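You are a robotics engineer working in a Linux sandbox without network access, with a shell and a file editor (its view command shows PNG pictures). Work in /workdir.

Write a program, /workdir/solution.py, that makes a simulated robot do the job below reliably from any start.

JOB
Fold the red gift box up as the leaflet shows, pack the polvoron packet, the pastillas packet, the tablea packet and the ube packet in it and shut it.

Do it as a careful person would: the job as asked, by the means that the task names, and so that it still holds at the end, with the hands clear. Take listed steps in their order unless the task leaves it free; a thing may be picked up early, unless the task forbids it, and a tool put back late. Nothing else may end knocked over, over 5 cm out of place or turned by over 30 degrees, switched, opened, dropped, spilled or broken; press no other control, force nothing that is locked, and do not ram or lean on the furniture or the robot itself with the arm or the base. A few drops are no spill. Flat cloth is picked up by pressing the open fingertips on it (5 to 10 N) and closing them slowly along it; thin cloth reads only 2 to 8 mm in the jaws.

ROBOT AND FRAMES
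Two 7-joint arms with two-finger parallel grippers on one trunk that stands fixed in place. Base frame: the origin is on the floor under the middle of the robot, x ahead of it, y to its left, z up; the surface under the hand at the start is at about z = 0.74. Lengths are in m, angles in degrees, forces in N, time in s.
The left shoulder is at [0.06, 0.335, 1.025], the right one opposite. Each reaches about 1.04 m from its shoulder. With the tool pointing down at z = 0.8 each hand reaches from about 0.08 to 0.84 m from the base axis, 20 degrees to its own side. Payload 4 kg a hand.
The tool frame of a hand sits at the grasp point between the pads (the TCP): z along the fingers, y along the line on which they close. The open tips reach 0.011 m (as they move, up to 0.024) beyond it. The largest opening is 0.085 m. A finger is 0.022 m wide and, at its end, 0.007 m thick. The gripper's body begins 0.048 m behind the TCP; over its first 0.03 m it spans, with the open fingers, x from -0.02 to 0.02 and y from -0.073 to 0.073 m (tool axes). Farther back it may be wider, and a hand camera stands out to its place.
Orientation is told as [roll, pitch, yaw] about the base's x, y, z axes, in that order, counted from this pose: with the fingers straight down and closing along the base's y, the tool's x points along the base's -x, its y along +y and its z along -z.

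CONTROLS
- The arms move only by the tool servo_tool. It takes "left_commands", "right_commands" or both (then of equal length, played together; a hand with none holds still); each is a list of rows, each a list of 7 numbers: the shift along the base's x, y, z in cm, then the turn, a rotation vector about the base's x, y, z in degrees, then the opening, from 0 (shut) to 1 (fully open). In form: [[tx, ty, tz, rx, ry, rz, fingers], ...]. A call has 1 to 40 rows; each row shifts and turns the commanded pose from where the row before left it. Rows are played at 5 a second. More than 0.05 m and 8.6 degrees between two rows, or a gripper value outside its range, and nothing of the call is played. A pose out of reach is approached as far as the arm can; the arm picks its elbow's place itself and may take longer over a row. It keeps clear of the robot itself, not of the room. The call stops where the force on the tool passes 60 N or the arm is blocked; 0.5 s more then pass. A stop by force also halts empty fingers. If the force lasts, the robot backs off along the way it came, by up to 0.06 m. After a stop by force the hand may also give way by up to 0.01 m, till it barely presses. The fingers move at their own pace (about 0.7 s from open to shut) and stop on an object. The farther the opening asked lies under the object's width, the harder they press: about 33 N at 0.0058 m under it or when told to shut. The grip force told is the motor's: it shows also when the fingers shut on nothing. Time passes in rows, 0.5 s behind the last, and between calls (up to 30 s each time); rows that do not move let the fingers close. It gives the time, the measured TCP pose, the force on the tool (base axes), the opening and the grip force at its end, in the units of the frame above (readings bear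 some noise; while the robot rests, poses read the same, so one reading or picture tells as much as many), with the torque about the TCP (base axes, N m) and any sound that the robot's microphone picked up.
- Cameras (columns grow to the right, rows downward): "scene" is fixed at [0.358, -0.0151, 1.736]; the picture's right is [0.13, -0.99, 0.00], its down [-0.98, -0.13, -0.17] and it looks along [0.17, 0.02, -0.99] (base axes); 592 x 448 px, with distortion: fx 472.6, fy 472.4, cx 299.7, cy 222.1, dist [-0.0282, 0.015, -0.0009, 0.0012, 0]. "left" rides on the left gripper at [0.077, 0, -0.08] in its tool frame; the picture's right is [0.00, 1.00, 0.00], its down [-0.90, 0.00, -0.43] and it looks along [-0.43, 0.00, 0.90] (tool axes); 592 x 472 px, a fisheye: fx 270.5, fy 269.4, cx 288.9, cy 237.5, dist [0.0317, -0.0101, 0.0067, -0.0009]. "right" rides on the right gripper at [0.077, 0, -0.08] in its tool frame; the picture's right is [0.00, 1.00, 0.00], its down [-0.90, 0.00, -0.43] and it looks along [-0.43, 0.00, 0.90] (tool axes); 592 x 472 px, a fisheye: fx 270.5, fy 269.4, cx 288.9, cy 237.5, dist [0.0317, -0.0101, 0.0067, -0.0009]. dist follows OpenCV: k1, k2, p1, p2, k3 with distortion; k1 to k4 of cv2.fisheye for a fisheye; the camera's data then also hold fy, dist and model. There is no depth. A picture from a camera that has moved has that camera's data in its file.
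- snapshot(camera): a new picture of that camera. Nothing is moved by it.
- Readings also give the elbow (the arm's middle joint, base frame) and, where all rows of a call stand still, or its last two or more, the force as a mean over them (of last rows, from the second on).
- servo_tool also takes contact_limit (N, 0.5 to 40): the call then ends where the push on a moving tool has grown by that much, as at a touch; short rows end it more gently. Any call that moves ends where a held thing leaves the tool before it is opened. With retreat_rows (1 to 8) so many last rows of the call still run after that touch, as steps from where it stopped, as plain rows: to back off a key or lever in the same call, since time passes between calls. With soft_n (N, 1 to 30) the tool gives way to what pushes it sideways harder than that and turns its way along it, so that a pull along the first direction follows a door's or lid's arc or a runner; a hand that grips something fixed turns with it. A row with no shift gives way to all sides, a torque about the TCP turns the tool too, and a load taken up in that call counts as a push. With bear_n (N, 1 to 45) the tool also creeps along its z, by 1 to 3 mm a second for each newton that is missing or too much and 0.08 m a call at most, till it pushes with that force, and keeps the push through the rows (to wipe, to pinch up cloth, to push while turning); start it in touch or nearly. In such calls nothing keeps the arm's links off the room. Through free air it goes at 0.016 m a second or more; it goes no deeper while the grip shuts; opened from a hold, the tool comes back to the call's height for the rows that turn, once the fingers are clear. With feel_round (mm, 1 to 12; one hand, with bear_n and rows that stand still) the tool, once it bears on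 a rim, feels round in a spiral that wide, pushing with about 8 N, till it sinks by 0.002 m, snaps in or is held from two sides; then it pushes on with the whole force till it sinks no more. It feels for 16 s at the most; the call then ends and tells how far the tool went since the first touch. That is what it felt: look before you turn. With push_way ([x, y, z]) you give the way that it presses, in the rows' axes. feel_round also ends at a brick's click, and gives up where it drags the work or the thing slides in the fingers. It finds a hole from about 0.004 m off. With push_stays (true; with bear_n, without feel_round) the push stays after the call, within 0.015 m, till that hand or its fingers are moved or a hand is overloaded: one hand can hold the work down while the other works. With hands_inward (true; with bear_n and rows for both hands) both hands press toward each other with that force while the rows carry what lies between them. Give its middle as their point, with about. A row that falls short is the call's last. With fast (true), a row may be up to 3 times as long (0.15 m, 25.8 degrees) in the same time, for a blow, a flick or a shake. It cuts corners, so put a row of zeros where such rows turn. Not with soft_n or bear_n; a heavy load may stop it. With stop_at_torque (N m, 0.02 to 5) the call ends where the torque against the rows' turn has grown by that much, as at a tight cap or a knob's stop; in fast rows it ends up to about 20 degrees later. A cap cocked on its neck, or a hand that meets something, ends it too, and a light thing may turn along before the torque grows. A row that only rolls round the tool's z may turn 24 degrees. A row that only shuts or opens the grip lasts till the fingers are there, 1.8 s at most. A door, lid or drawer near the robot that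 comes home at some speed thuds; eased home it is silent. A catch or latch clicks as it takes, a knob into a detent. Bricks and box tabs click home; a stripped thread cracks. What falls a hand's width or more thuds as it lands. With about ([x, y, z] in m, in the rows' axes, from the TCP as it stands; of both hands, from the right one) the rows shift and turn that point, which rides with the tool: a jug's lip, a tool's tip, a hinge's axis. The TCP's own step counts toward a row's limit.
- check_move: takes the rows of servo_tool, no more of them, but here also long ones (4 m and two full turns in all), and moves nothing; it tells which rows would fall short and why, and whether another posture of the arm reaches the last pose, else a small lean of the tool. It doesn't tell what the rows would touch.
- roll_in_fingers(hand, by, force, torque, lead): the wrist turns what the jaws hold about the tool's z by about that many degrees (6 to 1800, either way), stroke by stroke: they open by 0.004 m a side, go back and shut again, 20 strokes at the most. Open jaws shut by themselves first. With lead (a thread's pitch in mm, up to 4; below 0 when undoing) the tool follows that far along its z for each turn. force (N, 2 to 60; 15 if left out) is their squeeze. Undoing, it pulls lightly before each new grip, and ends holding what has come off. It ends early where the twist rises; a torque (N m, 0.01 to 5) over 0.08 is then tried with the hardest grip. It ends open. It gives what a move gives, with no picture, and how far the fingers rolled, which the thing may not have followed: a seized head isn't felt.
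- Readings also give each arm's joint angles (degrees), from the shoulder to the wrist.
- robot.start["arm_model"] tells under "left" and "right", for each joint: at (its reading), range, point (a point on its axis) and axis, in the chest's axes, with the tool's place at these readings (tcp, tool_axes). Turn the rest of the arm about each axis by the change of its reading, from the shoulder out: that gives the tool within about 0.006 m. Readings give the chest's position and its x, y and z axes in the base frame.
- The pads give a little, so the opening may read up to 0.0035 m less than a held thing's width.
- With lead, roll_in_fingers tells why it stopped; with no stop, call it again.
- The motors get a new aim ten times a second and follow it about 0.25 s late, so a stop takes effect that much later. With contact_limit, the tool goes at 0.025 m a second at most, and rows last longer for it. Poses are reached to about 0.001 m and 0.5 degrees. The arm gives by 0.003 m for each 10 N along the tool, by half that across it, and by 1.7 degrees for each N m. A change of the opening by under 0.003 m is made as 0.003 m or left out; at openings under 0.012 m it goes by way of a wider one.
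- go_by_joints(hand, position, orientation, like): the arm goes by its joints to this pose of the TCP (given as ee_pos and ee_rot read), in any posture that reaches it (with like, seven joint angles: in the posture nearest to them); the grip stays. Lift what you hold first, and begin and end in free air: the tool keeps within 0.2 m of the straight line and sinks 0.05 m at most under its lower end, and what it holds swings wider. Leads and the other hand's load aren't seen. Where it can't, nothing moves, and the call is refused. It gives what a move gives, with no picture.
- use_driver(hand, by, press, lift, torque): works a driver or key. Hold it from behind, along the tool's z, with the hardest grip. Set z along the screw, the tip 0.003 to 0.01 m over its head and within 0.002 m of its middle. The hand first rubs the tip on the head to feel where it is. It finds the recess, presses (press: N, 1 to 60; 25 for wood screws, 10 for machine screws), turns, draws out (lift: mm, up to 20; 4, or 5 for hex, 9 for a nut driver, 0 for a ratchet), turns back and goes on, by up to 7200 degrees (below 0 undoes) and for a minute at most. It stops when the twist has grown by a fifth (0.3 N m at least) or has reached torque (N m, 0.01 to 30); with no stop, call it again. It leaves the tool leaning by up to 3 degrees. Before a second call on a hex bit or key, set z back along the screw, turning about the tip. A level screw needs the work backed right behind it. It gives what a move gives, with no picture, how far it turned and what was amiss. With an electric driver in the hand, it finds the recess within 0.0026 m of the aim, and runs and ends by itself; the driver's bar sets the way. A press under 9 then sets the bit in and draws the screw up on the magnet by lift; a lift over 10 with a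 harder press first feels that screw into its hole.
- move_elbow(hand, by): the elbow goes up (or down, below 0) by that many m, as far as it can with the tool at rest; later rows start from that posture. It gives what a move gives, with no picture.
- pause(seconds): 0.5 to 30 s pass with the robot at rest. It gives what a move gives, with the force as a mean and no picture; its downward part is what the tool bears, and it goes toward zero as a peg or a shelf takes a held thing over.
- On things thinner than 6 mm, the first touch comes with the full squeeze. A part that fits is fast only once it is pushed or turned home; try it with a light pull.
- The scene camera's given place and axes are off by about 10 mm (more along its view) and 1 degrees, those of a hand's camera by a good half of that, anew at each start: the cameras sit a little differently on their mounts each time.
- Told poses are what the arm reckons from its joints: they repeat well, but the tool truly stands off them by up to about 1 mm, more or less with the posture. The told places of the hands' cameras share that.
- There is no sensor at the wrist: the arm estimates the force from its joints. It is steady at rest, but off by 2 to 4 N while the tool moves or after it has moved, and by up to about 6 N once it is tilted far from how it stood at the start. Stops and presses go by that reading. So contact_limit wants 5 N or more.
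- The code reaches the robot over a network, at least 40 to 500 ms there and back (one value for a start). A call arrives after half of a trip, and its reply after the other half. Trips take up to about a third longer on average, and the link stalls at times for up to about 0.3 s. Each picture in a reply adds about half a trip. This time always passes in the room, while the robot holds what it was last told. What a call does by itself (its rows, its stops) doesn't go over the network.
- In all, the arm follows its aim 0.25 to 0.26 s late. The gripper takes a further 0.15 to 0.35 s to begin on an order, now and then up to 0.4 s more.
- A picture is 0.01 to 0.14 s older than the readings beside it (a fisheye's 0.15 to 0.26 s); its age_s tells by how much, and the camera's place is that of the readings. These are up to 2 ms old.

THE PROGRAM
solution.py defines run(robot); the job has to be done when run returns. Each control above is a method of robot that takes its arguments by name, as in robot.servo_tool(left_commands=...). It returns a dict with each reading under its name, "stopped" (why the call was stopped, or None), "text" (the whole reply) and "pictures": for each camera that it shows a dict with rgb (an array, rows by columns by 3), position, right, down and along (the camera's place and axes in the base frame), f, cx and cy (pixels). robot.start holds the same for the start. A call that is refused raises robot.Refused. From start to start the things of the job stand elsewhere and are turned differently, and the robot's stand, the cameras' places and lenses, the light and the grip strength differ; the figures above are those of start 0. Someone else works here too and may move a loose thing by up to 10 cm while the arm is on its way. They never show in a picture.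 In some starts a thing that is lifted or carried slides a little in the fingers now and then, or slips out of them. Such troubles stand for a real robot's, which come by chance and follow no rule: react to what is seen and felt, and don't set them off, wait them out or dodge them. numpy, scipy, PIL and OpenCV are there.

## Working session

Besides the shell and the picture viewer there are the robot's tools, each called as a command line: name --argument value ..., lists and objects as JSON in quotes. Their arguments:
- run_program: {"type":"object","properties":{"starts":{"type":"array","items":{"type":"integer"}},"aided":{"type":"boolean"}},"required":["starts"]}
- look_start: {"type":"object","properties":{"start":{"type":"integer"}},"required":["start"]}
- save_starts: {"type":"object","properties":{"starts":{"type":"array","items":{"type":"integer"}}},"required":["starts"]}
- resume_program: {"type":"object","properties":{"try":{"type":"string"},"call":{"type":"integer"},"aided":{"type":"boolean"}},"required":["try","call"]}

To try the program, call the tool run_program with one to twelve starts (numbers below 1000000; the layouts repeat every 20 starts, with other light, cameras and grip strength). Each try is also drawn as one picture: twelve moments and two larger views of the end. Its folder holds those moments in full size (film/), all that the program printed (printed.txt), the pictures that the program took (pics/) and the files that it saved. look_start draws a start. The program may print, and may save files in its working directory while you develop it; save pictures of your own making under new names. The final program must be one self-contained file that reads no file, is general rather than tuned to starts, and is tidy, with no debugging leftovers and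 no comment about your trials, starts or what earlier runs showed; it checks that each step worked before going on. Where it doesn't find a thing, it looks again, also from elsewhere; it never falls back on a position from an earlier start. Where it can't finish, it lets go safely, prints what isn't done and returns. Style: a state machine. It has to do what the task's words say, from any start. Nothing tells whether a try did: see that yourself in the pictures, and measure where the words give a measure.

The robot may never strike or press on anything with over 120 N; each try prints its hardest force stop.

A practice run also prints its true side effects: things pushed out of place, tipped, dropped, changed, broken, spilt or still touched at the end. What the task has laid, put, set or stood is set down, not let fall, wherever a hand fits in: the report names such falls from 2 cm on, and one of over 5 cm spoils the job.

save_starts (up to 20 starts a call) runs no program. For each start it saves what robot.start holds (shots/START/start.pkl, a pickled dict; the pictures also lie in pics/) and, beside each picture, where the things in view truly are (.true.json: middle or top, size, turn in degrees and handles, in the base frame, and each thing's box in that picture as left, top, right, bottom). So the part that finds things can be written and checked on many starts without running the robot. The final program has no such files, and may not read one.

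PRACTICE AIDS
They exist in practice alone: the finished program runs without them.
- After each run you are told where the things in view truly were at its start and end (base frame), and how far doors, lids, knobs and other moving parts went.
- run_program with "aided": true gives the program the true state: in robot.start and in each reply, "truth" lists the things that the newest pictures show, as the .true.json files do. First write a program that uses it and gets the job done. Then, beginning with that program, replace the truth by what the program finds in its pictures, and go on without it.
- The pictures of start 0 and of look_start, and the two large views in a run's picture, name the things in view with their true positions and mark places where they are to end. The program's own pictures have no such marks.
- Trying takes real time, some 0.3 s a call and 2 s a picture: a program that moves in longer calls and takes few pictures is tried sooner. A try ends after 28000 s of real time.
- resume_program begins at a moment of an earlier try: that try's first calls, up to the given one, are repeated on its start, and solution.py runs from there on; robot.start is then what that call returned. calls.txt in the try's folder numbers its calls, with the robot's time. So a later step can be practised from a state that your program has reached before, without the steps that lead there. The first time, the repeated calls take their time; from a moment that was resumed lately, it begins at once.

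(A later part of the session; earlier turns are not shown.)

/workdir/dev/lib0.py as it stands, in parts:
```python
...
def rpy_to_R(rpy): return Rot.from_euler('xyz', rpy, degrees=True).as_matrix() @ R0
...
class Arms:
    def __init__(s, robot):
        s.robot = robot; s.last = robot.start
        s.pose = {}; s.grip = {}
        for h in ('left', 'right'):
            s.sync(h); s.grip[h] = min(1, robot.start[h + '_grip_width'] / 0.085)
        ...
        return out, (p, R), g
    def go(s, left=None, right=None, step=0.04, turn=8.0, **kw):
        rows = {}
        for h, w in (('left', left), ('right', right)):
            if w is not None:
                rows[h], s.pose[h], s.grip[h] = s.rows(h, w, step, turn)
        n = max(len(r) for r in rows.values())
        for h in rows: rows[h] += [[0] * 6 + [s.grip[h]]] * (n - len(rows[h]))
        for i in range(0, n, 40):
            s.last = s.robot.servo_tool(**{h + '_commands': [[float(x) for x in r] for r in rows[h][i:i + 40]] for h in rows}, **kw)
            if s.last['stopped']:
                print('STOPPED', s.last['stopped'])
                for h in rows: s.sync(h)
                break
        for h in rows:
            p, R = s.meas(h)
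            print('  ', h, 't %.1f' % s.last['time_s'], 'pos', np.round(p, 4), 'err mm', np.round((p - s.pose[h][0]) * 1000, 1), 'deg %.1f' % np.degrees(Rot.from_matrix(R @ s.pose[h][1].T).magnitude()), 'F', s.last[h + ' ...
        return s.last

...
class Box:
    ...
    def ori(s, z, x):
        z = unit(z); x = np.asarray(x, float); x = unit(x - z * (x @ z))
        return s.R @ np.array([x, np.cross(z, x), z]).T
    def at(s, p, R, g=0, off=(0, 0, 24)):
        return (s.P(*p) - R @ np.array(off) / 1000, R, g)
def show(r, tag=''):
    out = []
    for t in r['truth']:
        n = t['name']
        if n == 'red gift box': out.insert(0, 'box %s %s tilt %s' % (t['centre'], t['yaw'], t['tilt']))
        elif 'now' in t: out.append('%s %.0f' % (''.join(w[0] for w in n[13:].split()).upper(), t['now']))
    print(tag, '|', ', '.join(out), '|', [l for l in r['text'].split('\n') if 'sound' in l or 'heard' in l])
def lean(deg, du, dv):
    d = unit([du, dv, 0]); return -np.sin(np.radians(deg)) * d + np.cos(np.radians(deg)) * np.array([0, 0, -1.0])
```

run_program --starts '[0]' --aided true

```text
start 0: the program ran to its end; ended at 30 s after 30 calls; force stops 0; side effects: gift box is still touched; picture: runs/003_start0/film.png
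truly, at the start (base frame, m): red gift box middle [0.475, -0.033, 0.741], turned -65.0 degrees; polvoron packet middle [0.429, 0.309, 0.751], turned -70.0 degrees; red gift box inside top [0.478, -0.031, 0.743], turned -65.0 degrees; pastillas packet middle [0.553, 0.264, 0.75], turned -67.0 degrees; tablea packet middle [0.425, -0.326, 0.752], turned -103.0 degrees; ube packet middle [0.588, -0.296, 0.749], turned -91.0 degrees; red gift box left back ear middle [0.505, 0.11, 0.741], turned to 0.0 degrees (shut 90.0, open 0.0); red gift box left lid wing middle [0.592, 0.14, 0.741], turned to 0.0 degrees (shut 90.0, open 0.0); red gift box left wall top middle [0.406, 0.112, 0.741], turned to 0.0 degrees (shut 90.0, open 0.0); red gift box left outer wall middle [0.421, 0.08, 0.741], turned to -0.0 degrees (shut 90.0, open 0.0); red gift box right front ear middle [0.444, -0.176, 0.741], turned to -0.0 degrees (shut 90.0, open 0.0); red gift box right inner wall middle [0.558, -0.208, 0.741], turned to 0.0 degrees (shut 90.0, open 0.0); red gift box left inner wall middle [0.391, 0.143, 0.741], turned to 0.0 degrees (shut 90.0, open 0.0); red gift box right wall top middle [0.543, -0.177, 0.741], turned to 0.0 degrees (shut 90.0, open 0.0); red gift box back wall middle [0.557, 0.006, 0.741], turned to -0.0 degrees (shut 90.0, open 0.0); red gift box right outer wall middle [0.528, -0.146, 0.741], turned to -0.0 degrees (shut 90.0, open 0.0)
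truly, at the end (base frame, m): red gift box middle [0.477, -0.033, 0.741], turned -63.0 degrees; polvoron packet middle [0.429, 0.309, 0.751], turned -70.0 degrees; red gift box inside top [0.481, -0.031, 0.743], turned -63.0 degrees; pastillas packet middle [0.553, 0.264, 0.75], turned -67.0 degrees; tablea packet middle [0.425, -0.326, 0.752], turned -103.0 degrees; ube packet middle [0.588, -0.296, 0.749], turned -91.0 degrees; red gift box left outer wall middle [0.421, 0.079, 0.741], turned to 0.0 degrees (shut 90.0, open 0.0); red gift box right front ear middle [0.45, -0.177, 0.742], turned to 0.0 degrees (shut 90.0, open 0.0); red gift box left back ear middle [0.505, 0.111, 0.741], turned to 0.0 degrees (shut 90.0, open 0.0); red gift box front wall middle [0.397, -0.074, 0.742], turned to 0.5 degrees (shut 90.0, open 0.0); red gift box left wall top middle [0.405, 0.11, 0.742], turned to -0.0 degrees (shut 90.0, open 0.0); red gift box back wall middle [0.558, 0.008, 0.741], turned to 0.0 degrees (shut 90.0, open 0.0); red gift box left front ear middle [0.345, 0.031, 0.742], turned to 0.0 degrees (shut 90.0, open 0.0); red gift box left inner wall middle [0.39, 0.14, 0.742], turned to -0.0 degrees (shut 90.0, open 0.0); red gift box right outer wall middle [0.534, -0.145, 0.742], turned to -0.0 degrees (shut 90.0, open 0.0); red gift box left lid wing middle [0.591, 0.142, 0.741], turned to 0.0 degrees (shut 90.0, open 0.0)
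truly, parts that move: red gift box left back ear turns from 90 (shut) to 0 (open) degrees: 0 at the start, 0 to 0 on the way, 0 at the end; red gift box left lid wing turns from 90 (shut) to 0 (open) degrees: 0 at the start, 0 to 0 on the way, 0 at the end; red gift box left wall top turns from 90 (shut) to 0 (open) degrees: 0 at the start, 0 to 0 on the way, -0 at the end; red gift box left outer wall turns from 90 (shut) to 0 (open) degrees: -0 at the start, -0 to -0 on the way, 0 at the end; red gift box right front ear turns from 90 (shut) to 0 (open) degrees: -0 at the start, -0 to -0 on the way, 0 at the end; red gift box right inner wall turns from 90 (shut) to 0 (open) degrees: 0 at the start, 0 to 0 on the way, 0 at the end; red gift box left inner wall turns from 90 (shut) to 0 (open) degrees: 0 at the start, 0 to 0 on the way, -0 at the end; red gift box right wall top turns from 90 (shut) to 0 (open) degrees: 0 at the start, 0 to 0 on the way, -0 at the end
[-0.3, 2.1, 0.7] w 0.0
 | box [0.475, -0.033, 0.741] -65.0 tilt 0, LOW 0, RFE -0, LBE 0, FW 0, LWT -0, BW 0, LFE 0, LIW -0, ROW -0, RWT -0 | []
   right t 20.1 pos [ 0.3852 -0.153   0.7654] err mm [-0.6 -0.   0.4] deg 0.0 F [-1.6, 1.4, 0.6] w 0.0
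 | box [0.475, -0.033, 0.741] -65.0 tilt 0, LOW 0, RFE -0, LBE 0, FW 0, LWT -0, BW 0, LFE 0, LIW -0, ROW -0, RWT -0 | []
   right t 21.2 pos [ 0.3859 -0.1522  0.7655] err mm [-0.8  0.3  0.5] deg 0.1 F [-2.2, 1.1, 0.8] w 0.0
 | box [0.476, -0.033, 0.741] -64.0 tilt 0, LOW 0, RFE -0, LBE 0, FW 0, LWT -0, BW 0, LFE 0, LIW -0, ROW -0, LLW 0 | []
   right t 22.1 pos [ 0.3868 -0.1522  0.765 ] err mm [-0.8 -0.1  0. ] deg 0.1 F [-2.4, 0.5, 0.7] w 0.0
 | box [0.476, -0.033, 0.741] -64.0 tilt 0, LOW 0, RFE 0, FW -0, LBE 0, LWT -0, BW 0, LFE 0, LIW -0, ROW 0, LLW 0 | []
   right t 23.0 pos [ 0.3879 -0.1521  0.7651] err mm [-0.6 -0.4  0.1] deg 0.1 F [-2.2, 0.4, 1.2] w 0.0
 | box [0.477, -0.033, 0.741] -64.0 tilt 0, LOW 0, RFE 0, FW 0, LBE 0, LWT -0, BW 0, LFE 0, LIW -0, ROW -0, LLW 0 | []
   right t 24.7 pos [ 0.3872 -0.1515  0.7675] err mm [-1.4  0.1 -0.6] deg 0.0 F [0.9, 1.4, 1.1] w 0.0
 | box [0.477, -0.033, 0.741] -63.0 tilt 0, LOW 0, RFE 0, FW 0, LBE 0, LWT -0, BW 0, LFE 0, LIW -0, ROW -0, LLW 0 | []
   right t 25.6 pos [ 0.3868 -0.1513  0.7707] err mm [-2.   0.2 -0.6] deg 0.0 F [0.8, 0.7, 0.6] w 0.0
 | box [0.477, -0.033, 0.741] -63.0 tilt 0, LOW 0, RFE 0, FW 0, LBE 0, LWT -0, BW 0, LFE 0, LIW -0, ROW -0, LLW 0 | []
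   right t 26.5 pos [ 0.3876 -0.1512  0.7752] err mm [-1.8  0.1 -0.2] deg 0.1 F [1.0, 1.5, 0.2] w 0.0
 | box [0.477, -0.033, 0.741] -63.0 tilt 0, LOW 0, RFE 0, LBE 0, FW 0, LWT -0, BW 0, LFE 0, LIW -0, ROW -0, LLW 0 | []
   right t 28.2 pos [ 0.3907 -0.1498  0.7847] err mm [-1.1  0.3 -0.8] deg 0.0 F [-0.4, 0.8, 0.4] w 0.0
 | box [0.477, -0.033, 0.741] -63.0 tilt 0, LOW 0, RFE 0, LBE 0, FW 0, LWT -0, BW 0, LFE 0, LIW -0, ROW -0, LLW 0 | []
   right t 29.1 pos [ 0.3947 -0.148   0.7946] err mm [-1.   0.3 -0.4] deg 0.2 F [-0.6, 0.7, -0.5] w 0.0
 | box [0.477, -0.033, 0.741] -63.0 tilt 0, LOW 0, RFE 0, LBE 0, FW 0, LWT -0, BW 0, LFE 0, LIW -0, ROW -0, LLW 0 | []
 | box [0.477, -0.033, 0.741] -63.0 tilt 0, LOW 0, RFE 0, LBE 0, FW 0, LWT -0, BW 0, LFE 0, LIW -0, ROW -0, LLW 0 | []
 | box [0.477, -0.033, 0.741] -63.0 tilt 0, LOW 0, RFE 0, LBE 0, FW 0, LWT -0, BW 0, LFE 0, LIW -0, ROW -0, LLW 0 | []
 | box [0.477, -0.033, 0.741] -63.0 tilt 0, LOW 0, RFE 0, LBE 0, FW 0, LWT -0, BW 0, LFE 0, LIW -0, ROW -0, LLW 0 | []
```

```bash
cd /workdir; grep -v '^ |' runs/003_start0/printed.txt | head -48 | cut -c1-200; python3 -c "
import cv2, numpy as np,glob
fs=sorted(glob.glob('runs/003_start0/pics/*.png'))[-3:]
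print(fs)
ims=[cv2.copyMakeBorder(cv2.imread(f),0,30,0,0,0)[:472] for f in fs]
cv2.imwrite('dev/a.png',np.hstack(ims))
"
```

```text
box [ 0.47496507 -0.03304296  0.74      ] -64.5607414531778
   left t 2.6 pos [0.4658 0.0408 0.8216] err mm [ 0.1  1.  -0.2] deg 0.2 F [-0.2, 1.7, -0.4] w 0.0
   right t 2.6 pos [ 0.3835 -0.1539  0.8241] err mm [0.4 0.3 0.1] deg 0.3 F [0.0, 1.0, 1.0] w 0.0
   left t 4.0 pos [0.4656 0.0398 0.7734] err mm [-0.1  0.  -0.4] deg 0.3 F [1.2, 1.2, 0.4] w 0.0
   right t 4.0 pos [ 0.3835 -0.154   0.7738] err mm [ 0.4  0.2 -0.2] deg 0.1 F [-0.2, 0.5, 0.7] w 0.0
STOPPED stopped in row 1 (right hand): the force on the tool changed by as much as was asked; the commanded pose now lies on the row's line, as far along as the tool got
   right t 5.5 pos [ 0.3842 -0.1545  0.764 ] err mm [0. 0. 0.] deg 0.0 F [-0.5, 0.9, 1.5] w 0.0
time_s: 5.5
left_ee_pos: [0.4657, 0.0399, 0.7738]
left_ee_rot: [-24.0, 6.3, 22.6]
left_wrist_force: [1.3, 1.0, 0.0]
left_moment: [-0.18, 0.29, -0.13]
left_grip_width: 0.0
left_gripper_force: 25.9
left_joint angles: [1.8, 47.0, -30.9, 111.3, 3.9, 13.0, 131.0]
left_elbow: [0.366, 0.327, 1.314]
right_ee_pos: [0.3842, -0.1545, 0.764]
right_ee_rot: [0.0, 0.0, 25.4]
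right_wrist_force: [-0.5, 0.9, 1.5]
right_moment: [-0.09, -0.13, 0.04]
right_grip_width: 0.0
right_gripper_force: 26.3
right_joint angles: [1.1, 43.8, -39.1, 120.3, 51.3, 34.1, 128.0]
right_elbow: [0.3489, -0.3309, 1.3309]
right joints allow a turn about the tool's z of: [360.0, -60.0]
chest position: [0.0002, 0.0001, 1.0249]
chest axes: [[1.0, 0.0, 0.0], [0.0, 1.0, 0.0], [0.0, 0.0, 1.0]]
stopped in row 1 (right hand): the force on the tool changed by as much as was asked; the commanded pose now lies on the row's line, as far along as the tool got
[0.3841, -0.1546, 0.764] [-0.7, 1.0, 1.0]
   right t 8.2 pos [ 0.3833 -0.1543  0.769 ] err mm [ 0.2 -0.1  0. ] deg 0.2 F [-0.7, 2.1, -0.3] w 0.0
   right t 9.1 pos [ 0.3835 -0.1541  0.766 ] err mm [0.4 0.1 0. ] deg 0.0 F [-0.1, 0.9, 0.2] w 0.0
   right t 10.0 pos [ 0.3832 -0.154   0.7652] err mm [0.1 0.2 0.2] deg 0.0 F [0.0, 1.3, 0.4] w 0.0
   right t 10.9 pos [ 0.3832 -0.1542  0.7641] err mm [0.1 0.  0.1] deg 0.0 F [-0.6, 1.6, 0.7] w 0.0
   right t 11.8 pos [ 0.3834 -0.1542  0.7641] err mm [0.3 0.  1.1] deg 0.0 F [-0.7, 1.5, 3.4] w 0.0
   right t 12.8 pos [ 0.3833 -0.1542  0.764 ] err mm [0.2 0.  2. ] deg 0.2 F [0.2, 1.1, 5.8] w 0.0
   right t 13.7 pos [ 0.3823 -0.1544  0.7651] err mm [-0.8 -0.2  0.1] deg 0.0 F [-0.3, 1.5, 0.5] w 0.0
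   left t 14.6 pos [0.4659 0.0398 0.7694] err mm [ 0.2  0.  -0.4] deg 0.3 F [1.7, 0.7, 0.2] w 0.0
   left t 15.5 pos [0.4659 0.0397 0.7677] err mm [ 0.2 -0.1 -0.1] deg 0.3 F [0.4, -0.1, 1.4] w 0.0
   left t 16.4 pos [0.4661 0.04   0.7671] err mm [0.4 0.2 1.3] deg 0.3 F [0.1, 0.2, 3.4] w 0.0
   left t 17.4 pos [0.4661 0.04   0.7667] err mm [0.4 0.2 2.9] deg 0.2 F [-0.5, 0.7, 5.8] w 0.0
   left t 18.3 pos [0.4657 0.04   0.7666] err mm [-0.   0.2  3.8] deg 0.3 F [-1.2, 1.1, 8.4] w 0.0
   right t 19.2 pos [ 0.3839 -0.1531  0.7652] err mm [-1.   0.3  0.2] deg 0.0 F [-0.3, 2.1, 0.7] w 0.0
   right t 20.1 pos [ 0.3852 -0.153   0.7654] err mm [-0.6 -0.   0.4] deg 0.0 F [-1.6, 1.4, 0.6] w 0.0
   right t 21.2 pos [ 0.3859 -0.1522  0.7655] err mm [-0.8  0.3  0.5] deg 0.1 F [-2.2, 1.1, 0.8] w 0.0
   right t 22.1 pos [ 0.3868 -0.1522  0.765 ] err mm [-0.8 -0.1  0. ] deg 0.1 F [-2.4, 0.5, 0.7] w 0.0
   right t 23.0 pos [ 0.3879 -0.1521  0.7651] err mm [-0.6 -0.4  0.1] deg 0.1 F [-2.2, 0.4, 1.2] w 0.0
   right t 24.7 pos [ 0.3872 -0.1515  0.7675] err mm [-1.4  0.1 -0.6] deg 0.0 F [0.9, 1.4, 1.1] w 0.0
   right t 25.6 pos [ 0.3868 -0.1513  0.7707] err mm [-2.   0.2 -0.6] deg 0.0 F [0.8, 0.7, 0.6] w 0.0
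['runs/003_start0/pics/032_scene.png', 'runs/003_start0/pics/033_left.png', 'runs/003_start0/pics/034_right.png']
```

View /workdir/runs/003_start0/film.png

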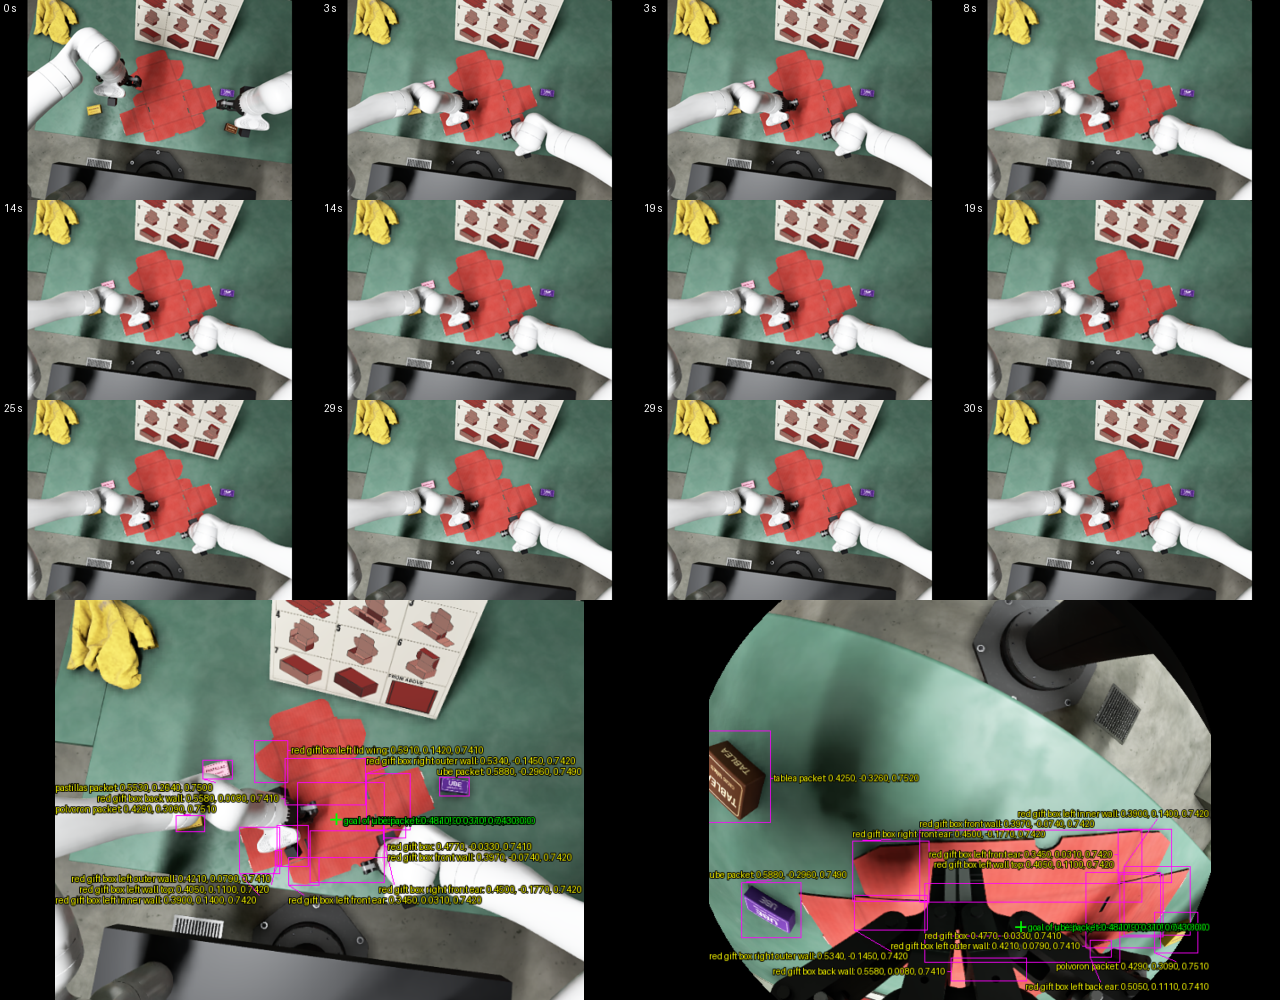

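```bash
cd /workdir; python3 - <<'E'
s=open('dev/lib0.py').read()
s=s.replace("""            print('  ', h, 't %.1f' % s.last['time_s'], 'pos', np.round(p, 4), 'err mm', np.round((p - s.pose[h][0]) * 1000, 1), 'deg %.1f' % np.degrees(Rot.from_matrix(R @ s.pose[h][1].T).magnitude()), 'F', s.last[h + '_wrist_force'], 'w', s.last[h + '_grip_width'])
""","""            BR = s.B.R if s.B else np.eye(3)
            e = BR.T @ (p - s.pose[h][0]) * 1000; a = np.degrees(Rot.from_matrix(R @ s.pose[h][1].T).magnitude())
            s.info += ' %s e%s %.1f F%s' % (h[0].upper(), np.round(e, 1), a, np.round(BR.T @ s.last[h + '_wrist_force']).astype(int))
        s.n += 1
        if tag is not None: show(s.last, '%s%s' % (tag, s.info))
        s.info = ''
""").replace("turn=8.0, **kw):","turn=8.0, tag='', **kw):").replace("s.pose = {}; s.grip = {}","s.pose = {}; s.grip = {}; s.B = None; s.info = ''; s.n = 0")
s=s.replace("""'box %s %s tilt %s' % (t['centre'], t['yaw'], t['tilt'])""","""'%s %.0f t%s' % (' '.join('%.0f' % (1000 * x) for x in t['centre']), t['yaw'], t['tilt'])""")
s=s.replace("""    print(tag, '|', ', '.join(out), '|', [l for l in r['text'].split('\\n') if 'sound' in l or 'heard' in l])""","""    print(tag, '|', out[0], ' '.join(sorted(o for o in out[1:] if o.split()[1] not in ('0', '-0'))), *[l for l in r['text'].split('\\n') if 'sound' in l or 'heard' in l or 'click' in l])""")
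open('dev/lib0.py','w').write(s)
E
cat > dev/e2.py <<'E'
def run(robot):
    A = Arms(robot); B = A.B = Box(robot.start['truth'])
    RL = B.ori(lean(30, 0, 1), [0, -1, 0]) ; RR = B.ori(lean(0, 1, 0), [0, -1, 0])
    RL = B.ori(lean(30, -1, 0), [1, 0, 0])
    off = (0, 0, 11)
    A.go(left=[B.at((-70, 0, 60), RL, 1, off)], right=[B.at((40, -135, 60), RR)])
    A.go(left=[B.at((-70, 0, 3), RL, 1, off)], right=[B.at((40, -135, 0.7), RR)], step=0.01)
    for v in (-133, -132, -131, -130, -129):
        A.go(right=[B.at((40, v, 0.7), RR)], tag=v)
    for a in (2, 4, 6, 10, 20, 30):
        A.go(right=[B.at((40, -59 - 11 - 59 * np.cos(np.radians(a)), 0.7 + 60 * np.sin(np.radians(a))), RR)], tag=a)
    show(robot.snapshot(camera='left'))
E
cat dev/lib0.py dev/e2.py > solution.py
```

```text
(no output)
```

run_program --starts '[0]' --aided true

```text
start 0: the program ran to its end; ended at 16 s after 14 calls; force stops 0; side effects: gift box is still touched; picture: runs/004_start0/film.png
truly, at the start (base frame, m): red gift box middle [0.475, -0.033, 0.741], turned -65.0 degrees; polvoron packet middle [0.429, 0.309, 0.751], turned -70.0 degrees; red gift box inside top [0.478, -0.031, 0.743], turned -65.0 degrees; pastillas packet middle [0.553, 0.264, 0.75], turned -67.0 degrees; tablea packet middle [0.425, -0.326, 0.752], turned -103.0 degrees; ube packet middle [0.588, -0.296, 0.749], turned -91.0 degrees; red gift box left back ear middle [0.505, 0.11, 0.741], turned to 0.0 degrees (shut 90.0, open 0.0); red gift box left lid wing middle [0.592, 0.14, 0.741], turned to 0.0 degrees (shut 90.0, open 0.0); red gift box left wall top middle [0.406, 0.112, 0.741], turned to 0.0 degrees (shut 90.0, open 0.0); red gift box left outer wall middle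 [0.421, 0.08, 0.741], turned to -0.0 degrees (shut 90.0, open 0.0); red gift box right front ear middle [0.444, -0.176, 0.741], turned to -0.0 degrees (shut 90.0, open 0.0); red gift box right inner wall middle [0.558, -0.208, 0.741], turned to 0.0 degrees (shut 90.0, open 0.0); red gift box left inner wall middle [0.391, 0.143, 0.741], turned to 0.0 degrees (shut 90.0, open 0.0); red gift box right wall top middle [0.543, -0.177, 0.741], turned to 0.0 degrees (shut 90.0, open 0.0); red gift box back wall middle [0.557, 0.006, 0.741], turned to -0.0 degrees (shut 90.0, open 0.0); red gift box right outer wall middle [0.528, -0.146, 0.741], turned to -0.0 degrees (shut 90.0, open 0.0)
truly, at the end (base frame, m): red gift box middle [0.476, -0.032, 0.741], turned -64.0 degrees; polvoron packet middle [0.429, 0.309, 0.751], turned -70.0 degrees; red gift box inside top [0.48, -0.031, 0.743], turned -64.0 degrees; pastillas packet middle [0.553, 0.264, 0.75], turned -67.0 degrees; tablea packet middle [0.425, -0.326, 0.752], turned -103.0 degrees; ube packet middle [0.588, -0.296, 0.749], turned -91.0 degrees; red gift box left outer wall middle [0.422, 0.08, 0.741], turned to 0.0 degrees (shut 90.0, open 0.0); red gift box front wall middle [0.395, -0.072, 0.742], turned to 1.1 degrees (shut 90.0, open 0.0); red gift box left wall top middle [0.406, 0.111, 0.742], turned to -0.0 degrees (shut 90.0, open 0.0); red gift box left back ear middle [0.506, 0.111, 0.741], turned to 0.0 degrees (shut 90.0, open 0.0); red gift box right front ear middle [0.447, -0.176, 0.742], turned to 0.0 degrees (shut 90.0, open 0.0); red gift box left front ear middle [0.345, 0.033, 0.742], turned to 0.0 degrees (shut 90.0, open 0.0); red gift box back wall middle [0.558, 0.007, 0.742],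 turned to 0.0 degrees (shut 90.0, open 0.0); red gift box left inner wall middle [0.391, 0.142, 0.742], turned to -0.0 degrees (shut 90.0, open 0.0); red gift box right outer wall middle [0.531, -0.145, 0.742], turned to 0.0 degrees (shut 90.0, open 0.0); red gift box right wall top middle [0.546, -0.176, 0.742], turned to -0.0 degrees (shut 90.0, open 0.0)
truly, parts that move: red gift box left back ear turns from 90 (shut) to 0 (open) degrees: 0 at the start, 0 to 0 on the way, 0 at the end; red gift box left lid wing turns from 90 (shut) to 0 (open) degrees: 0 at the start, 0 to 0 on the way, 0 at the end; red gift box left wall top turns from 90 (shut) to 0 (open) degrees: 0 at the start, 0 to 0 on the way, -0 at the end; red gift box left outer wall turns from 90 (shut) to 0 (open) degrees: -0 at the start, -0 to -0 on the way, 0 at the end; red gift box right front ear turns from 90 (shut) to 0 (open) degrees: -0 at the start, -0 to -0 on the way, 0 at the end; red gift box right inner wall turns from 90 (shut) to 0 (open) degrees: 0 at the start, 0 to 0 on the way, 0 at the end; red gift box left inner wall turns from 90 (shut) to 0 (open) degrees: 0 at the start, 0 to 0 on the way, -0 at the end; red gift box right wall top turns from 90 (shut) to 0 (open) degrees: 0 at the start, 0 to 0 on the way, -0 at the end
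box [ 0.47496507 -0.03304296  0.74      ] -64.5607414531778
 L e[-0.9  0.8 -1. ] 0.1 F[-2  0  0] R e[ 0.  -0.7 -0.2] 0.2 F[-2 -1  1] | 475 -33 741 -65 t0 
 L e[-0.3  0.5  5.2] 0.4 F[-3  0 14] R e[-0.7 -0.8 -0.3] 0.2 F[-1  1  2] | 475 -33 741 -65 t0 
-133 R e[ 0.1 -0.9  0.1] 0.2 F[-2  1  1] | 475 -33 741 -65 t0 
-132 R e[-0.2 -1.   0.3] 0.2 F[-1 -1  1] | 475 -33 741 -65 t0 
-131 R e[ 0.1 -1.6  0.1] 0.1 F[-1 -3  1] | 475 -33 741 -64 t0 
-130 R e[ 0.1 -2.4  0. ] 0.3 F[-1 -4  2] | 475 -33 741 -64 t0 
-129 R e[ 0.4 -2.   0.3] 0.3 F[ 0 -5  2] | 476 -33 741 -64 t0 
2 R e[ 0.3 -2.1 -0.9] 0.3 F[ 0 -4  0] | 476 -33 741 -64 t0 FW 1
4 R e[ 0.2 -1.9 -0.8] 0.3 F[ 0 -4 -1] | 476 -32 741 -64 t0 FW 3
6 R e[-0.3  0.3 -0.3] 0.2 F[-1 -1  0] | 476 -32 741 -64 t0 FW 1
10 R e[-0.  -1.   0.3] 0.3 F[-1  0  0] | 476 -32 741 -64 t0 FW 1
20 R e[ 0.  -0.1 -0. ] 0.3 F[-1  0  1] | 476 -32 741 -64 t0 FW 1
30 R e[ 0.2 -0.6  0.1] 0.2 F[-2  0  0] | 476 -32 741 -64 t0 FW 1
 | 476 -32 741 -64 t0 FW 1
```

```bash
cd /workdir; cat > dev/e2.py <<'E'
def run(robot):
    A = Arms(robot); B = A.B = Box(robot.start['truth'])
    RR = B.ori(lean(0, 1, 0), [0, -1, 0])
    RL = B.ori(lean(30, -1, 0), [1, 0, 0])
    off = (0, 0, 11)
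    A.go(left=[B.at((-70, 0, 60), RL, 1, off)], right=[B.at((40, -135, 60), RR)])
    A.go(left=[B.at((-70, 0, 0), RL, 1, off)], right=[B.at((40, -135, 0.0), RR)], step=0.01)
    A.go(right=[B.at((40, -127, 0.0), RR)], step=0.002)
    def arc(a, r=57, dz=0): return B.at((40, -59 - 11 - r * np.cos(np.radians(a)), dz + r * np.sin(np.radians(a))), RR)
    A.go(right=[arc(a) for a in (10, 20, 30)], tag='30')
    A.go(right=[arc(a, 54) for a in (40, 50)], tag='50')
    show(robot.snapshot(camera='left'))
    A.go(right=[arc(50, 80)], tag='free')
    show(robot.pause(seconds=3))
E
cat dev/lib0.py dev/e2.py > solution.py
```

```text
(no output)
```

run_program --starts '[0]' --aided true

```text
start 0: the program ran to its end; ended at 15 s after 8 calls; force stops 0; side effects: gift box is still touched; picture: runs/005_start0/film.png
truly, at the start (base frame, m): red gift box middle [0.475, -0.033, 0.741], turned -65.0 degrees; polvoron packet middle [0.429, 0.309, 0.751], turned -70.0 degrees; red gift box inside top [0.478, -0.031, 0.743], turned -65.0 degrees; pastillas packet middle [0.553, 0.264, 0.75], turned -67.0 degrees; tablea packet middle [0.425, -0.326, 0.752], turned -103.0 degrees; ube packet middle [0.588, -0.296, 0.749], turned -91.0 degrees; red gift box left back ear middle [0.505, 0.11, 0.741], turned to 0.0 degrees (shut 90.0, open 0.0); red gift box left lid wing middle [0.592, 0.14, 0.741], turned to 0.0 degrees (shut 90.0, open 0.0); red gift box left wall top middle [0.406, 0.112, 0.741], turned to 0.0 degrees (shut 90.0, open 0.0); red gift box left outer wall middle [0.421, 0.08, 0.741], turned to -0.0 degrees (shut 90.0, open 0.0); red gift box right front ear middle [0.444, -0.176, 0.741], turned to -0.0 degrees (shut 90.0,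 open 0.0); red gift box right inner wall middle [0.558, -0.208, 0.741], turned to 0.0 degrees (shut 90.0, open 0.0); red gift box left inner wall middle [0.391, 0.143, 0.741], turned to 0.0 degrees (shut 90.0, open 0.0); red gift box right wall top middle [0.543, -0.177, 0.741], turned to 0.0 degrees (shut 90.0, open 0.0); red gift box back wall middle [0.557, 0.006, 0.741], turned to -0.0 degrees (shut 90.0, open 0.0); red gift box right outer wall middle [0.528, -0.146, 0.741], turned to -0.0 degrees (shut 90.0, open 0.0)
truly, at the end (base frame, m): red gift box middle [0.476, -0.033, 0.741], turned -64.0 degrees; polvoron packet middle [0.429, 0.309, 0.751], turned -70.0 degrees; red gift box inside top [0.48, -0.031, 0.743], turned -64.0 degrees; pastillas packet middle [0.553, 0.264, 0.75], turned -67.0 degrees; tablea packet middle [0.425, -0.326, 0.752], turned -103.0 degrees; ube packet middle [0.588, -0.296, 0.749], turned -91.0 degrees; red gift box left outer wall middle [0.422, 0.08, 0.741], turned to 0.0 degrees (shut 90.0, open 0.0); red gift box left wall top middle [0.406, 0.111, 0.742], turned to -0.0 degrees (shut 90.0, open 0.0); red gift box front wall middle [0.395, -0.072, 0.742], turned to 0.4 degrees (shut 90.0, open 0.0); red gift box left back ear middle [0.506, 0.111, 0.741], turned to 0.0 degrees (shut 90.0, open 0.0); red gift box left front ear middle [0.345, 0.033, 0.742], turned to 0.0 degrees (shut 90.0, open 0.0); red gift box back wall middle [0.558, 0.007, 0.742], turned to 0.0 degrees (shut 90.0, open 0.0); red gift box right front ear middle [0.447, -0.176, 0.742], turned to 0.0 degrees (shut 90.0, open 0.0); red gift box left inner wall middle [0.391, 0.142, 0.742], turned to -0.0 degrees (shut 90.0, open 0.0); red gift box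 right outer wall middle [0.531, -0.145, 0.742], turned to 0.0 degrees (shut 90.0, open 0.0); red gift box left lid wing middle [0.592, 0.141, 0.741], turned to 0.0 degrees (shut 90.0, open 0.0)
truly, parts that move: red gift box left back ear turns from 90 (shut) to 0 (open) degrees: 0 at the start, 0 to 0 on the way, 0 at the end; red gift box left lid wing turns from 90 (shut) to 0 (open) degrees: 0 at the start, 0 to 0 on the way, 0 at the end; red gift box left wall top turns from 90 (shut) to 0 (open) degrees: 0 at the start, 0 to 0 on the way, -0 at the end; red gift box left outer wall turns from 90 (shut) to 0 (open) degrees: -0 at the start, -0 to -0 on the way, 0 at the end; red gift box right front ear turns from 90 (shut) to 0 (open) degrees: -0 at the start, -0 to -0 on the way, 0 at the end; red gift box right inner wall turns from 90 (shut) to 0 (open) degrees: 0 at the start, 0 to 0 on the way, 0 at the end; red gift box left inner wall turns from 90 (shut) to 0 (open) degrees: 0 at the start, 0 to 0 on the way, -0 at the end; red gift box right wall top turns from 90 (shut) to 0 (open) degrees: 0 at the start, 0 to 0 on the way, -0 at the end
box [ 0.47496507 -0.03304296  0.74      ] -64.5607414531778
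 L e[-0.9  0.6 -1.5] 0.1 F[-1  1 -1] R e[-0.1 -0.7  0.1] 0.2 F[-1 -1  2] | 475 -33 741 -65 t0 
 L e[-0.2  0.6  8.1] 0.3 F[-5  0 22] R e[-0.4 -0.5  0.1] 0.2 F[-1  1  3] | 475 -33 741 -65 t0 
 R e[ 0.5 -4.4  0.1] 0.6 F[ 0 -7  3] | 476 -33 741 -64 t0 
30 R e[-0.1 -0.6  0.9] 0.4 F[-2  0  0] | 476 -32 741 -64 t0 
50 R e[-0.6 -1.1 -0.1] 0.2 F[ 0  0 -1] | 476 -32 741 -64 t0 
 | 476 -32 741 -64 t0 
free R e[-0.6 -0.6  0.1] 0.4 F[-1  0  0] | 476 -32 741 -64 t0 
 | 476 -33 741 -64 t0
```

```bash
cd /workdir; sed -i "s/out.append('%s %.0f' %/out.append('%s %.1f' %/; s/not in ('0', '-0')/not in ('0.0', '-0.0', '0.1', '-0.1')/" dev/lib0.py; cat > dev/e2.py <<'E'
def run(robot):
    A = Arms(robot); B = A.B = Box(robot.start['truth'])
    RR = B.ori(lean(0, 1, 0), [0, -1, 0])
    RL = B.ori(lean(30, -1, 0), [1, 0, 0])
    off = (0, 0, 11)
    A.go(left=[B.at((-70, 0, 60), RL, 1, off)], right=[B.at((40, -135, 60), RR)], tag=None)
    A.go(left=[B.at((-70, 0, 0), RL, 1, off)], right=[B.at((40, -135, 0.0), RR)], step=0.01, tag=None)
    A.go(right=[B.at((40, -126, 0.0), RR)], step=0.002)
    for z in (1, 2, 3, 4, 5, 6, 7, 8):
        A.go(right=[B.at((40, -126, z), RR)], tag=z)
    A.go(right=[B.at((40, -140, 20), RR)], tag='off')
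    RR = B.ori(lean(8, 0, -1), [1, 0, 0]); o = RR.T @ (B.R @ [0, -7, 0]); o = (0, 7 * np.sign(o[1]), 24)
    RR = B.ori(lean(8, 0, -1), [-1, 0, 0]); o = RR.T @ (B.R @ [0, -7, 0]); o = (0, 7 * np.sign(o[1]), 24)
    A.go(right=[B.at((40, -140, 20), RR, 0, o)], tag='y face')
    A.go(right=[B.at((40, -140, 0), RR, 0, o)], step=0.005)
    A.go(right=[B.at((40, -129, 0), RR, 0, o)], step=0.002)
    for z in (1, 2, 3, 4, 5, 6, 7, 8):
        A.go(right=[B.at((40, -129, z), RR, 0, o)], tag=z)
    show(robot.snapshot(camera='left'))
E
cat dev/lib0.py dev/e2.py > solution.py
```

```text
(no output)
```

run_program --starts '[0]' --aided true

```text
start 0: the program ran to its end; ended at 30 s after 24 calls; force stops 0; side effects: gift box is still touched; picture: runs/006_start0/film.png
truly, at the start (base frame, m): red gift box middle [0.475, -0.033, 0.741], turned -65.0 degrees; polvoron packet middle [0.429, 0.309, 0.751], turned -70.0 degrees; red gift box inside top [0.478, -0.031, 0.743], turned -65.0 degrees; pastillas packet middle [0.553, 0.264, 0.75], turned -67.0 degrees; tablea packet middle [0.425, -0.326, 0.752], turned -103.0 degrees; ube packet middle [0.588, -0.296, 0.749], turned -91.0 degrees; red gift box left back ear middle [0.505, 0.11, 0.741], turned to 0.0 degrees (shut 90.0, open 0.0); red gift box left lid wing middle [0.592, 0.14, 0.741], turned to 0.0 degrees (shut 90.0, open 0.0); red gift box left wall top middle [0.406, 0.112, 0.741], turned to 0.0 degrees (shut 90.0, open 0.0); red gift box left outer wall middle [0.421, 0.08, 0.741], turned to -0.0 degrees (shut 90.0, open 0.0); red gift box right front ear middle [0.444, -0.176, 0.741], turned to -0.0 degrees (shut 90.0, open 0.0); red gift box right inner wall middle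 [0.558, -0.208, 0.741], turned to 0.0 degrees (shut 90.0, open 0.0); red gift box left inner wall middle [0.391, 0.143, 0.741], turned to 0.0 degrees (shut 90.0, open 0.0); red gift box right wall top middle [0.543, -0.177, 0.741], turned to 0.0 degrees (shut 90.0, open 0.0); red gift box back wall middle [0.557, 0.006, 0.741], turned to -0.0 degrees (shut 90.0, open 0.0); red gift box right outer wall middle [0.528, -0.146, 0.741], turned to -0.0 degrees (shut 90.0, open 0.0)
truly, at the end (base frame, m): red gift box middle [0.477, -0.033, 0.741], turned -64.0 degrees; polvoron packet middle [0.429, 0.309, 0.751], turned -70.0 degrees; red gift box inside top [0.48, -0.031, 0.743], turned -64.0 degrees; pastillas packet middle [0.553, 0.264, 0.75], turned -67.0 degrees; tablea packet middle [0.425, -0.326, 0.752], turned -103.0 degrees; ube packet middle [0.588, -0.296, 0.749], turned -91.0 degrees; red gift box left outer wall middle [0.422, 0.08, 0.741], turned to 0.0 degrees (shut 90.0, open 0.0); red gift box front wall middle [0.396, -0.072, 0.742], turned to 0.0 degrees (shut 90.0, open 0.0); red gift box left wall top middle [0.407, 0.111, 0.742], turned to -0.0 degrees (shut 90.0, open 0.0); red gift box right front ear middle [0.448, -0.176, 0.742], turned to 0.0 degrees (shut 90.0, open 0.0); red gift box left back ear middle [0.506, 0.111, 0.742], turned to 0.0 degrees (shut 90.0, open 0.0); red gift box left front ear middle [0.346, 0.033, 0.742], turned to 0.0 degrees (shut 90.0, open 0.0); red gift box back wall middle [0.558, 0.007, 0.742], turned to 0.0 degrees (shut 90.0, open 0.0); red gift box left inner wall middle [0.392, 0.142, 0.742], turned to -0.0 degrees (shut 90.0, open 0.0); red gift box right outer wall middle [0.532, -0.145, 0.742],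 turned to -0.0 degrees (shut 90.0, open 0.0); red gift box right wall top middle [0.547, -0.176, 0.742], turned to -0.0 degrees (shut 90.0, open 0.0)
truly, parts that move: red gift box left back ear turns from 90 (shut) to 0 (open) degrees: 0 at the start, 0 to 0 on the way, 0 at the end; red gift box left lid wing turns from 90 (shut) to 0 (open) degrees: 0 at the start, 0 to 0 on the way, 0 at the end; red gift box left wall top turns from 90 (shut) to 0 (open) degrees: 0 at the start, 0 to 0 on the way, -0 at the end; red gift box left outer wall turns from 90 (shut) to 0 (open) degrees: -0 at the start, -0 to -0 on the way, 0 at the end; red gift box right front ear turns from 90 (shut) to 0 (open) degrees: -0 at the start, -0 to -0 on the way, 0 at the end; red gift box right inner wall turns from 90 (shut) to 0 (open) degrees: 0 at the start, 0 to 0 on the way, 0 at the end; red gift box left inner wall turns from 90 (shut) to 0 (open) degrees: 0 at the start, 0 to 0 on the way, -0 at the end; red gift box right wall top turns from 90 (shut) to 0 (open) degrees: 0 at the start, 0 to 0 on the way, -0 at the end
box [ 0.47496507 -0.03304296  0.74      ] -64.5607414531778
 R e[ 0.7 -5.1  0.1] 0.6 F[ 1 -8  3] | 476 -33 741 -64 t0 
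1 R e[ 0.8 -4.9 -0.9] 0.6 F[ 1 -7  1] | 476 -32 741 -64 t0 
2 R e[ 0.8 -4.7 -1.3] 0.6 F[ 1 -6  0] | 476 -32 741 -64 t0 FW 0.6
3 R e[ 1.  -4.5 -1.6] 0.7 F[ 1 -7 -1] | 476 -32 741 -64 t0 FW 1.1
4 R e[ 0.9 -4.7 -2. ] 0.7 F[ 1 -7 -1] | 476 -32 741 -64 t0 FW 1.8
5 R e[ 0.9 -4.5 -2.1] 0.8 F[ 1 -7 -1] | 476 -32 741 -64 t0 FW 2.5
6 R e[ 1.1 -4.4 -1.4] 0.8 F[ 0 -7 -1] | 476 -32 741 -64 t0 FW 3.9
7 R e[ 0.4 -4.1 -1.4] 0.6 F[-2 -5 -2] | 477 -32 741 -64 t0 FW 4.3
8 R e[-0.5 -0.4  0.1] 0.2 F[-1  0  1] | 477 -32 741 -64 t0 FW 0.9
off R e[ 0.  -0.2  0. ] 0.3 F[-1  1  0] | 477 -32 741 -64 t0 FW 0.9
y face R e[ 0.2 -0.1  0.2] 0.1 F[-1  1  0] | 477 -32 741 -64 t0 FW 0.9
 R e[ 0.4 -0.4  0.3] 0.1 F[-1  1  2] | 477 -32 741 -64 t0 FW 0.9
 R e[ 0.  -1.2  1.1] 0.1 F[-1 -4  4] | 477 -32 741 -64 t0 
1 R e[0.2 0.5 0.7] 0.1 F[-1 -1  0] | 477 -32 741 -64 t0 
2 R e[ 0.2 -0.1  1. ] 0.2 F[-1  0  0] | 477 -32 741 -64 t0 
3 R e[ 0.2 -0.4  1.1] 0.1 F[0 0 0] | 477 -32 741 -64 t0 
4 R e[ 0.3 -0.4  0.1] 0.1 F[0 0 0] | 477 -32 741 -64 t0 
5 R e[0.1 0.5 0.2] 0.1 F[0 0 0] | 477 -32 741 -64 t0 
6 R e[ 0.3 -0.   0.5] 0.1 F[-1  0  0] | 477 -32 741 -64 t0 
7 R e[-0.1  0.1  0.7] 0.1 F[0 0 0] | 477 -32 741 -64 t0 
8 R e[-0.1 -0.2  0.8] 0.2 F[0 0 0] | 477 -33 741 -64 t0 
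 | 477 -33 741 -64 t0
```

```bash
cd /workdir; cat > dev/e2.py <<'E'
def run(robot):
    A = Arms(robot); B = A.B = Box(robot.start['truth'])
    RR = B.ori(lean(0, 1, 0), [0, -1, 0])
    RL = B.ori(lean(20, 0, 1), [0, -1, 0])
    RL = B.ori(lean(35, -1, 0), [0, -1, 0])
    off = (0, 0, 24)
    A.go(left=[B.at((40, 40, 60), RL, 0, off)], right=[B.at((40, -135, 60), RR)], tag=None)
    A.go(left=[B.at((40, 40, -3), RL, 0, off)], right=[B.at((40, -135, 0.0), RR)], step=0.01)
    for v in (-129, -126, -123, -120):
        A.go(right=[B.at((40, v, 0.0), RR)], step=0.002, tag=v)
    for z in (2, 4, 6, 8, 10, 12, 14, 16, 20, 24, 28):
        A.go(right=[B.at((40, -120 + 61 - np.sqrt(61**2 - z * z), z), RR)], tag=z)
    A.go(right=[B.at((40, -150, 20), RR)], tag='off')
    A.go(left=[B.at((-100, 40, 150), RL, 0, off)], tag=None)
    RL = B.ori(lean(55, -1, 0), [0, 0, 1])
    RL = B.ori(lean(35, -1, 0), [0, -1, 0])
    RR = rpy_to_R([0, 0, 0]); RL = rpy_to_R([-75, 0, 0])
    A.go(left=[([0.5, 0.10, 0.90], RL, 1)], right=[([0.42, -0.05, 0.92], RR, 0.15)])
    A.go(left=[([0.50, 0.02, 0.88], RL, 1)], right=[([0.46, -0.02, 0.92], RR, 0.15)])
    show(robot.snapshot(camera='left'))
    A.go(right=[([0.46, -0.02, 0.92], rpy_to_R([0, 0, -70]), 0.15)])
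    show(robot.snapshot(camera='left'))
E
cat dev/lib0.py dev/e2.py > solution.py
```

```text
(no output)
```

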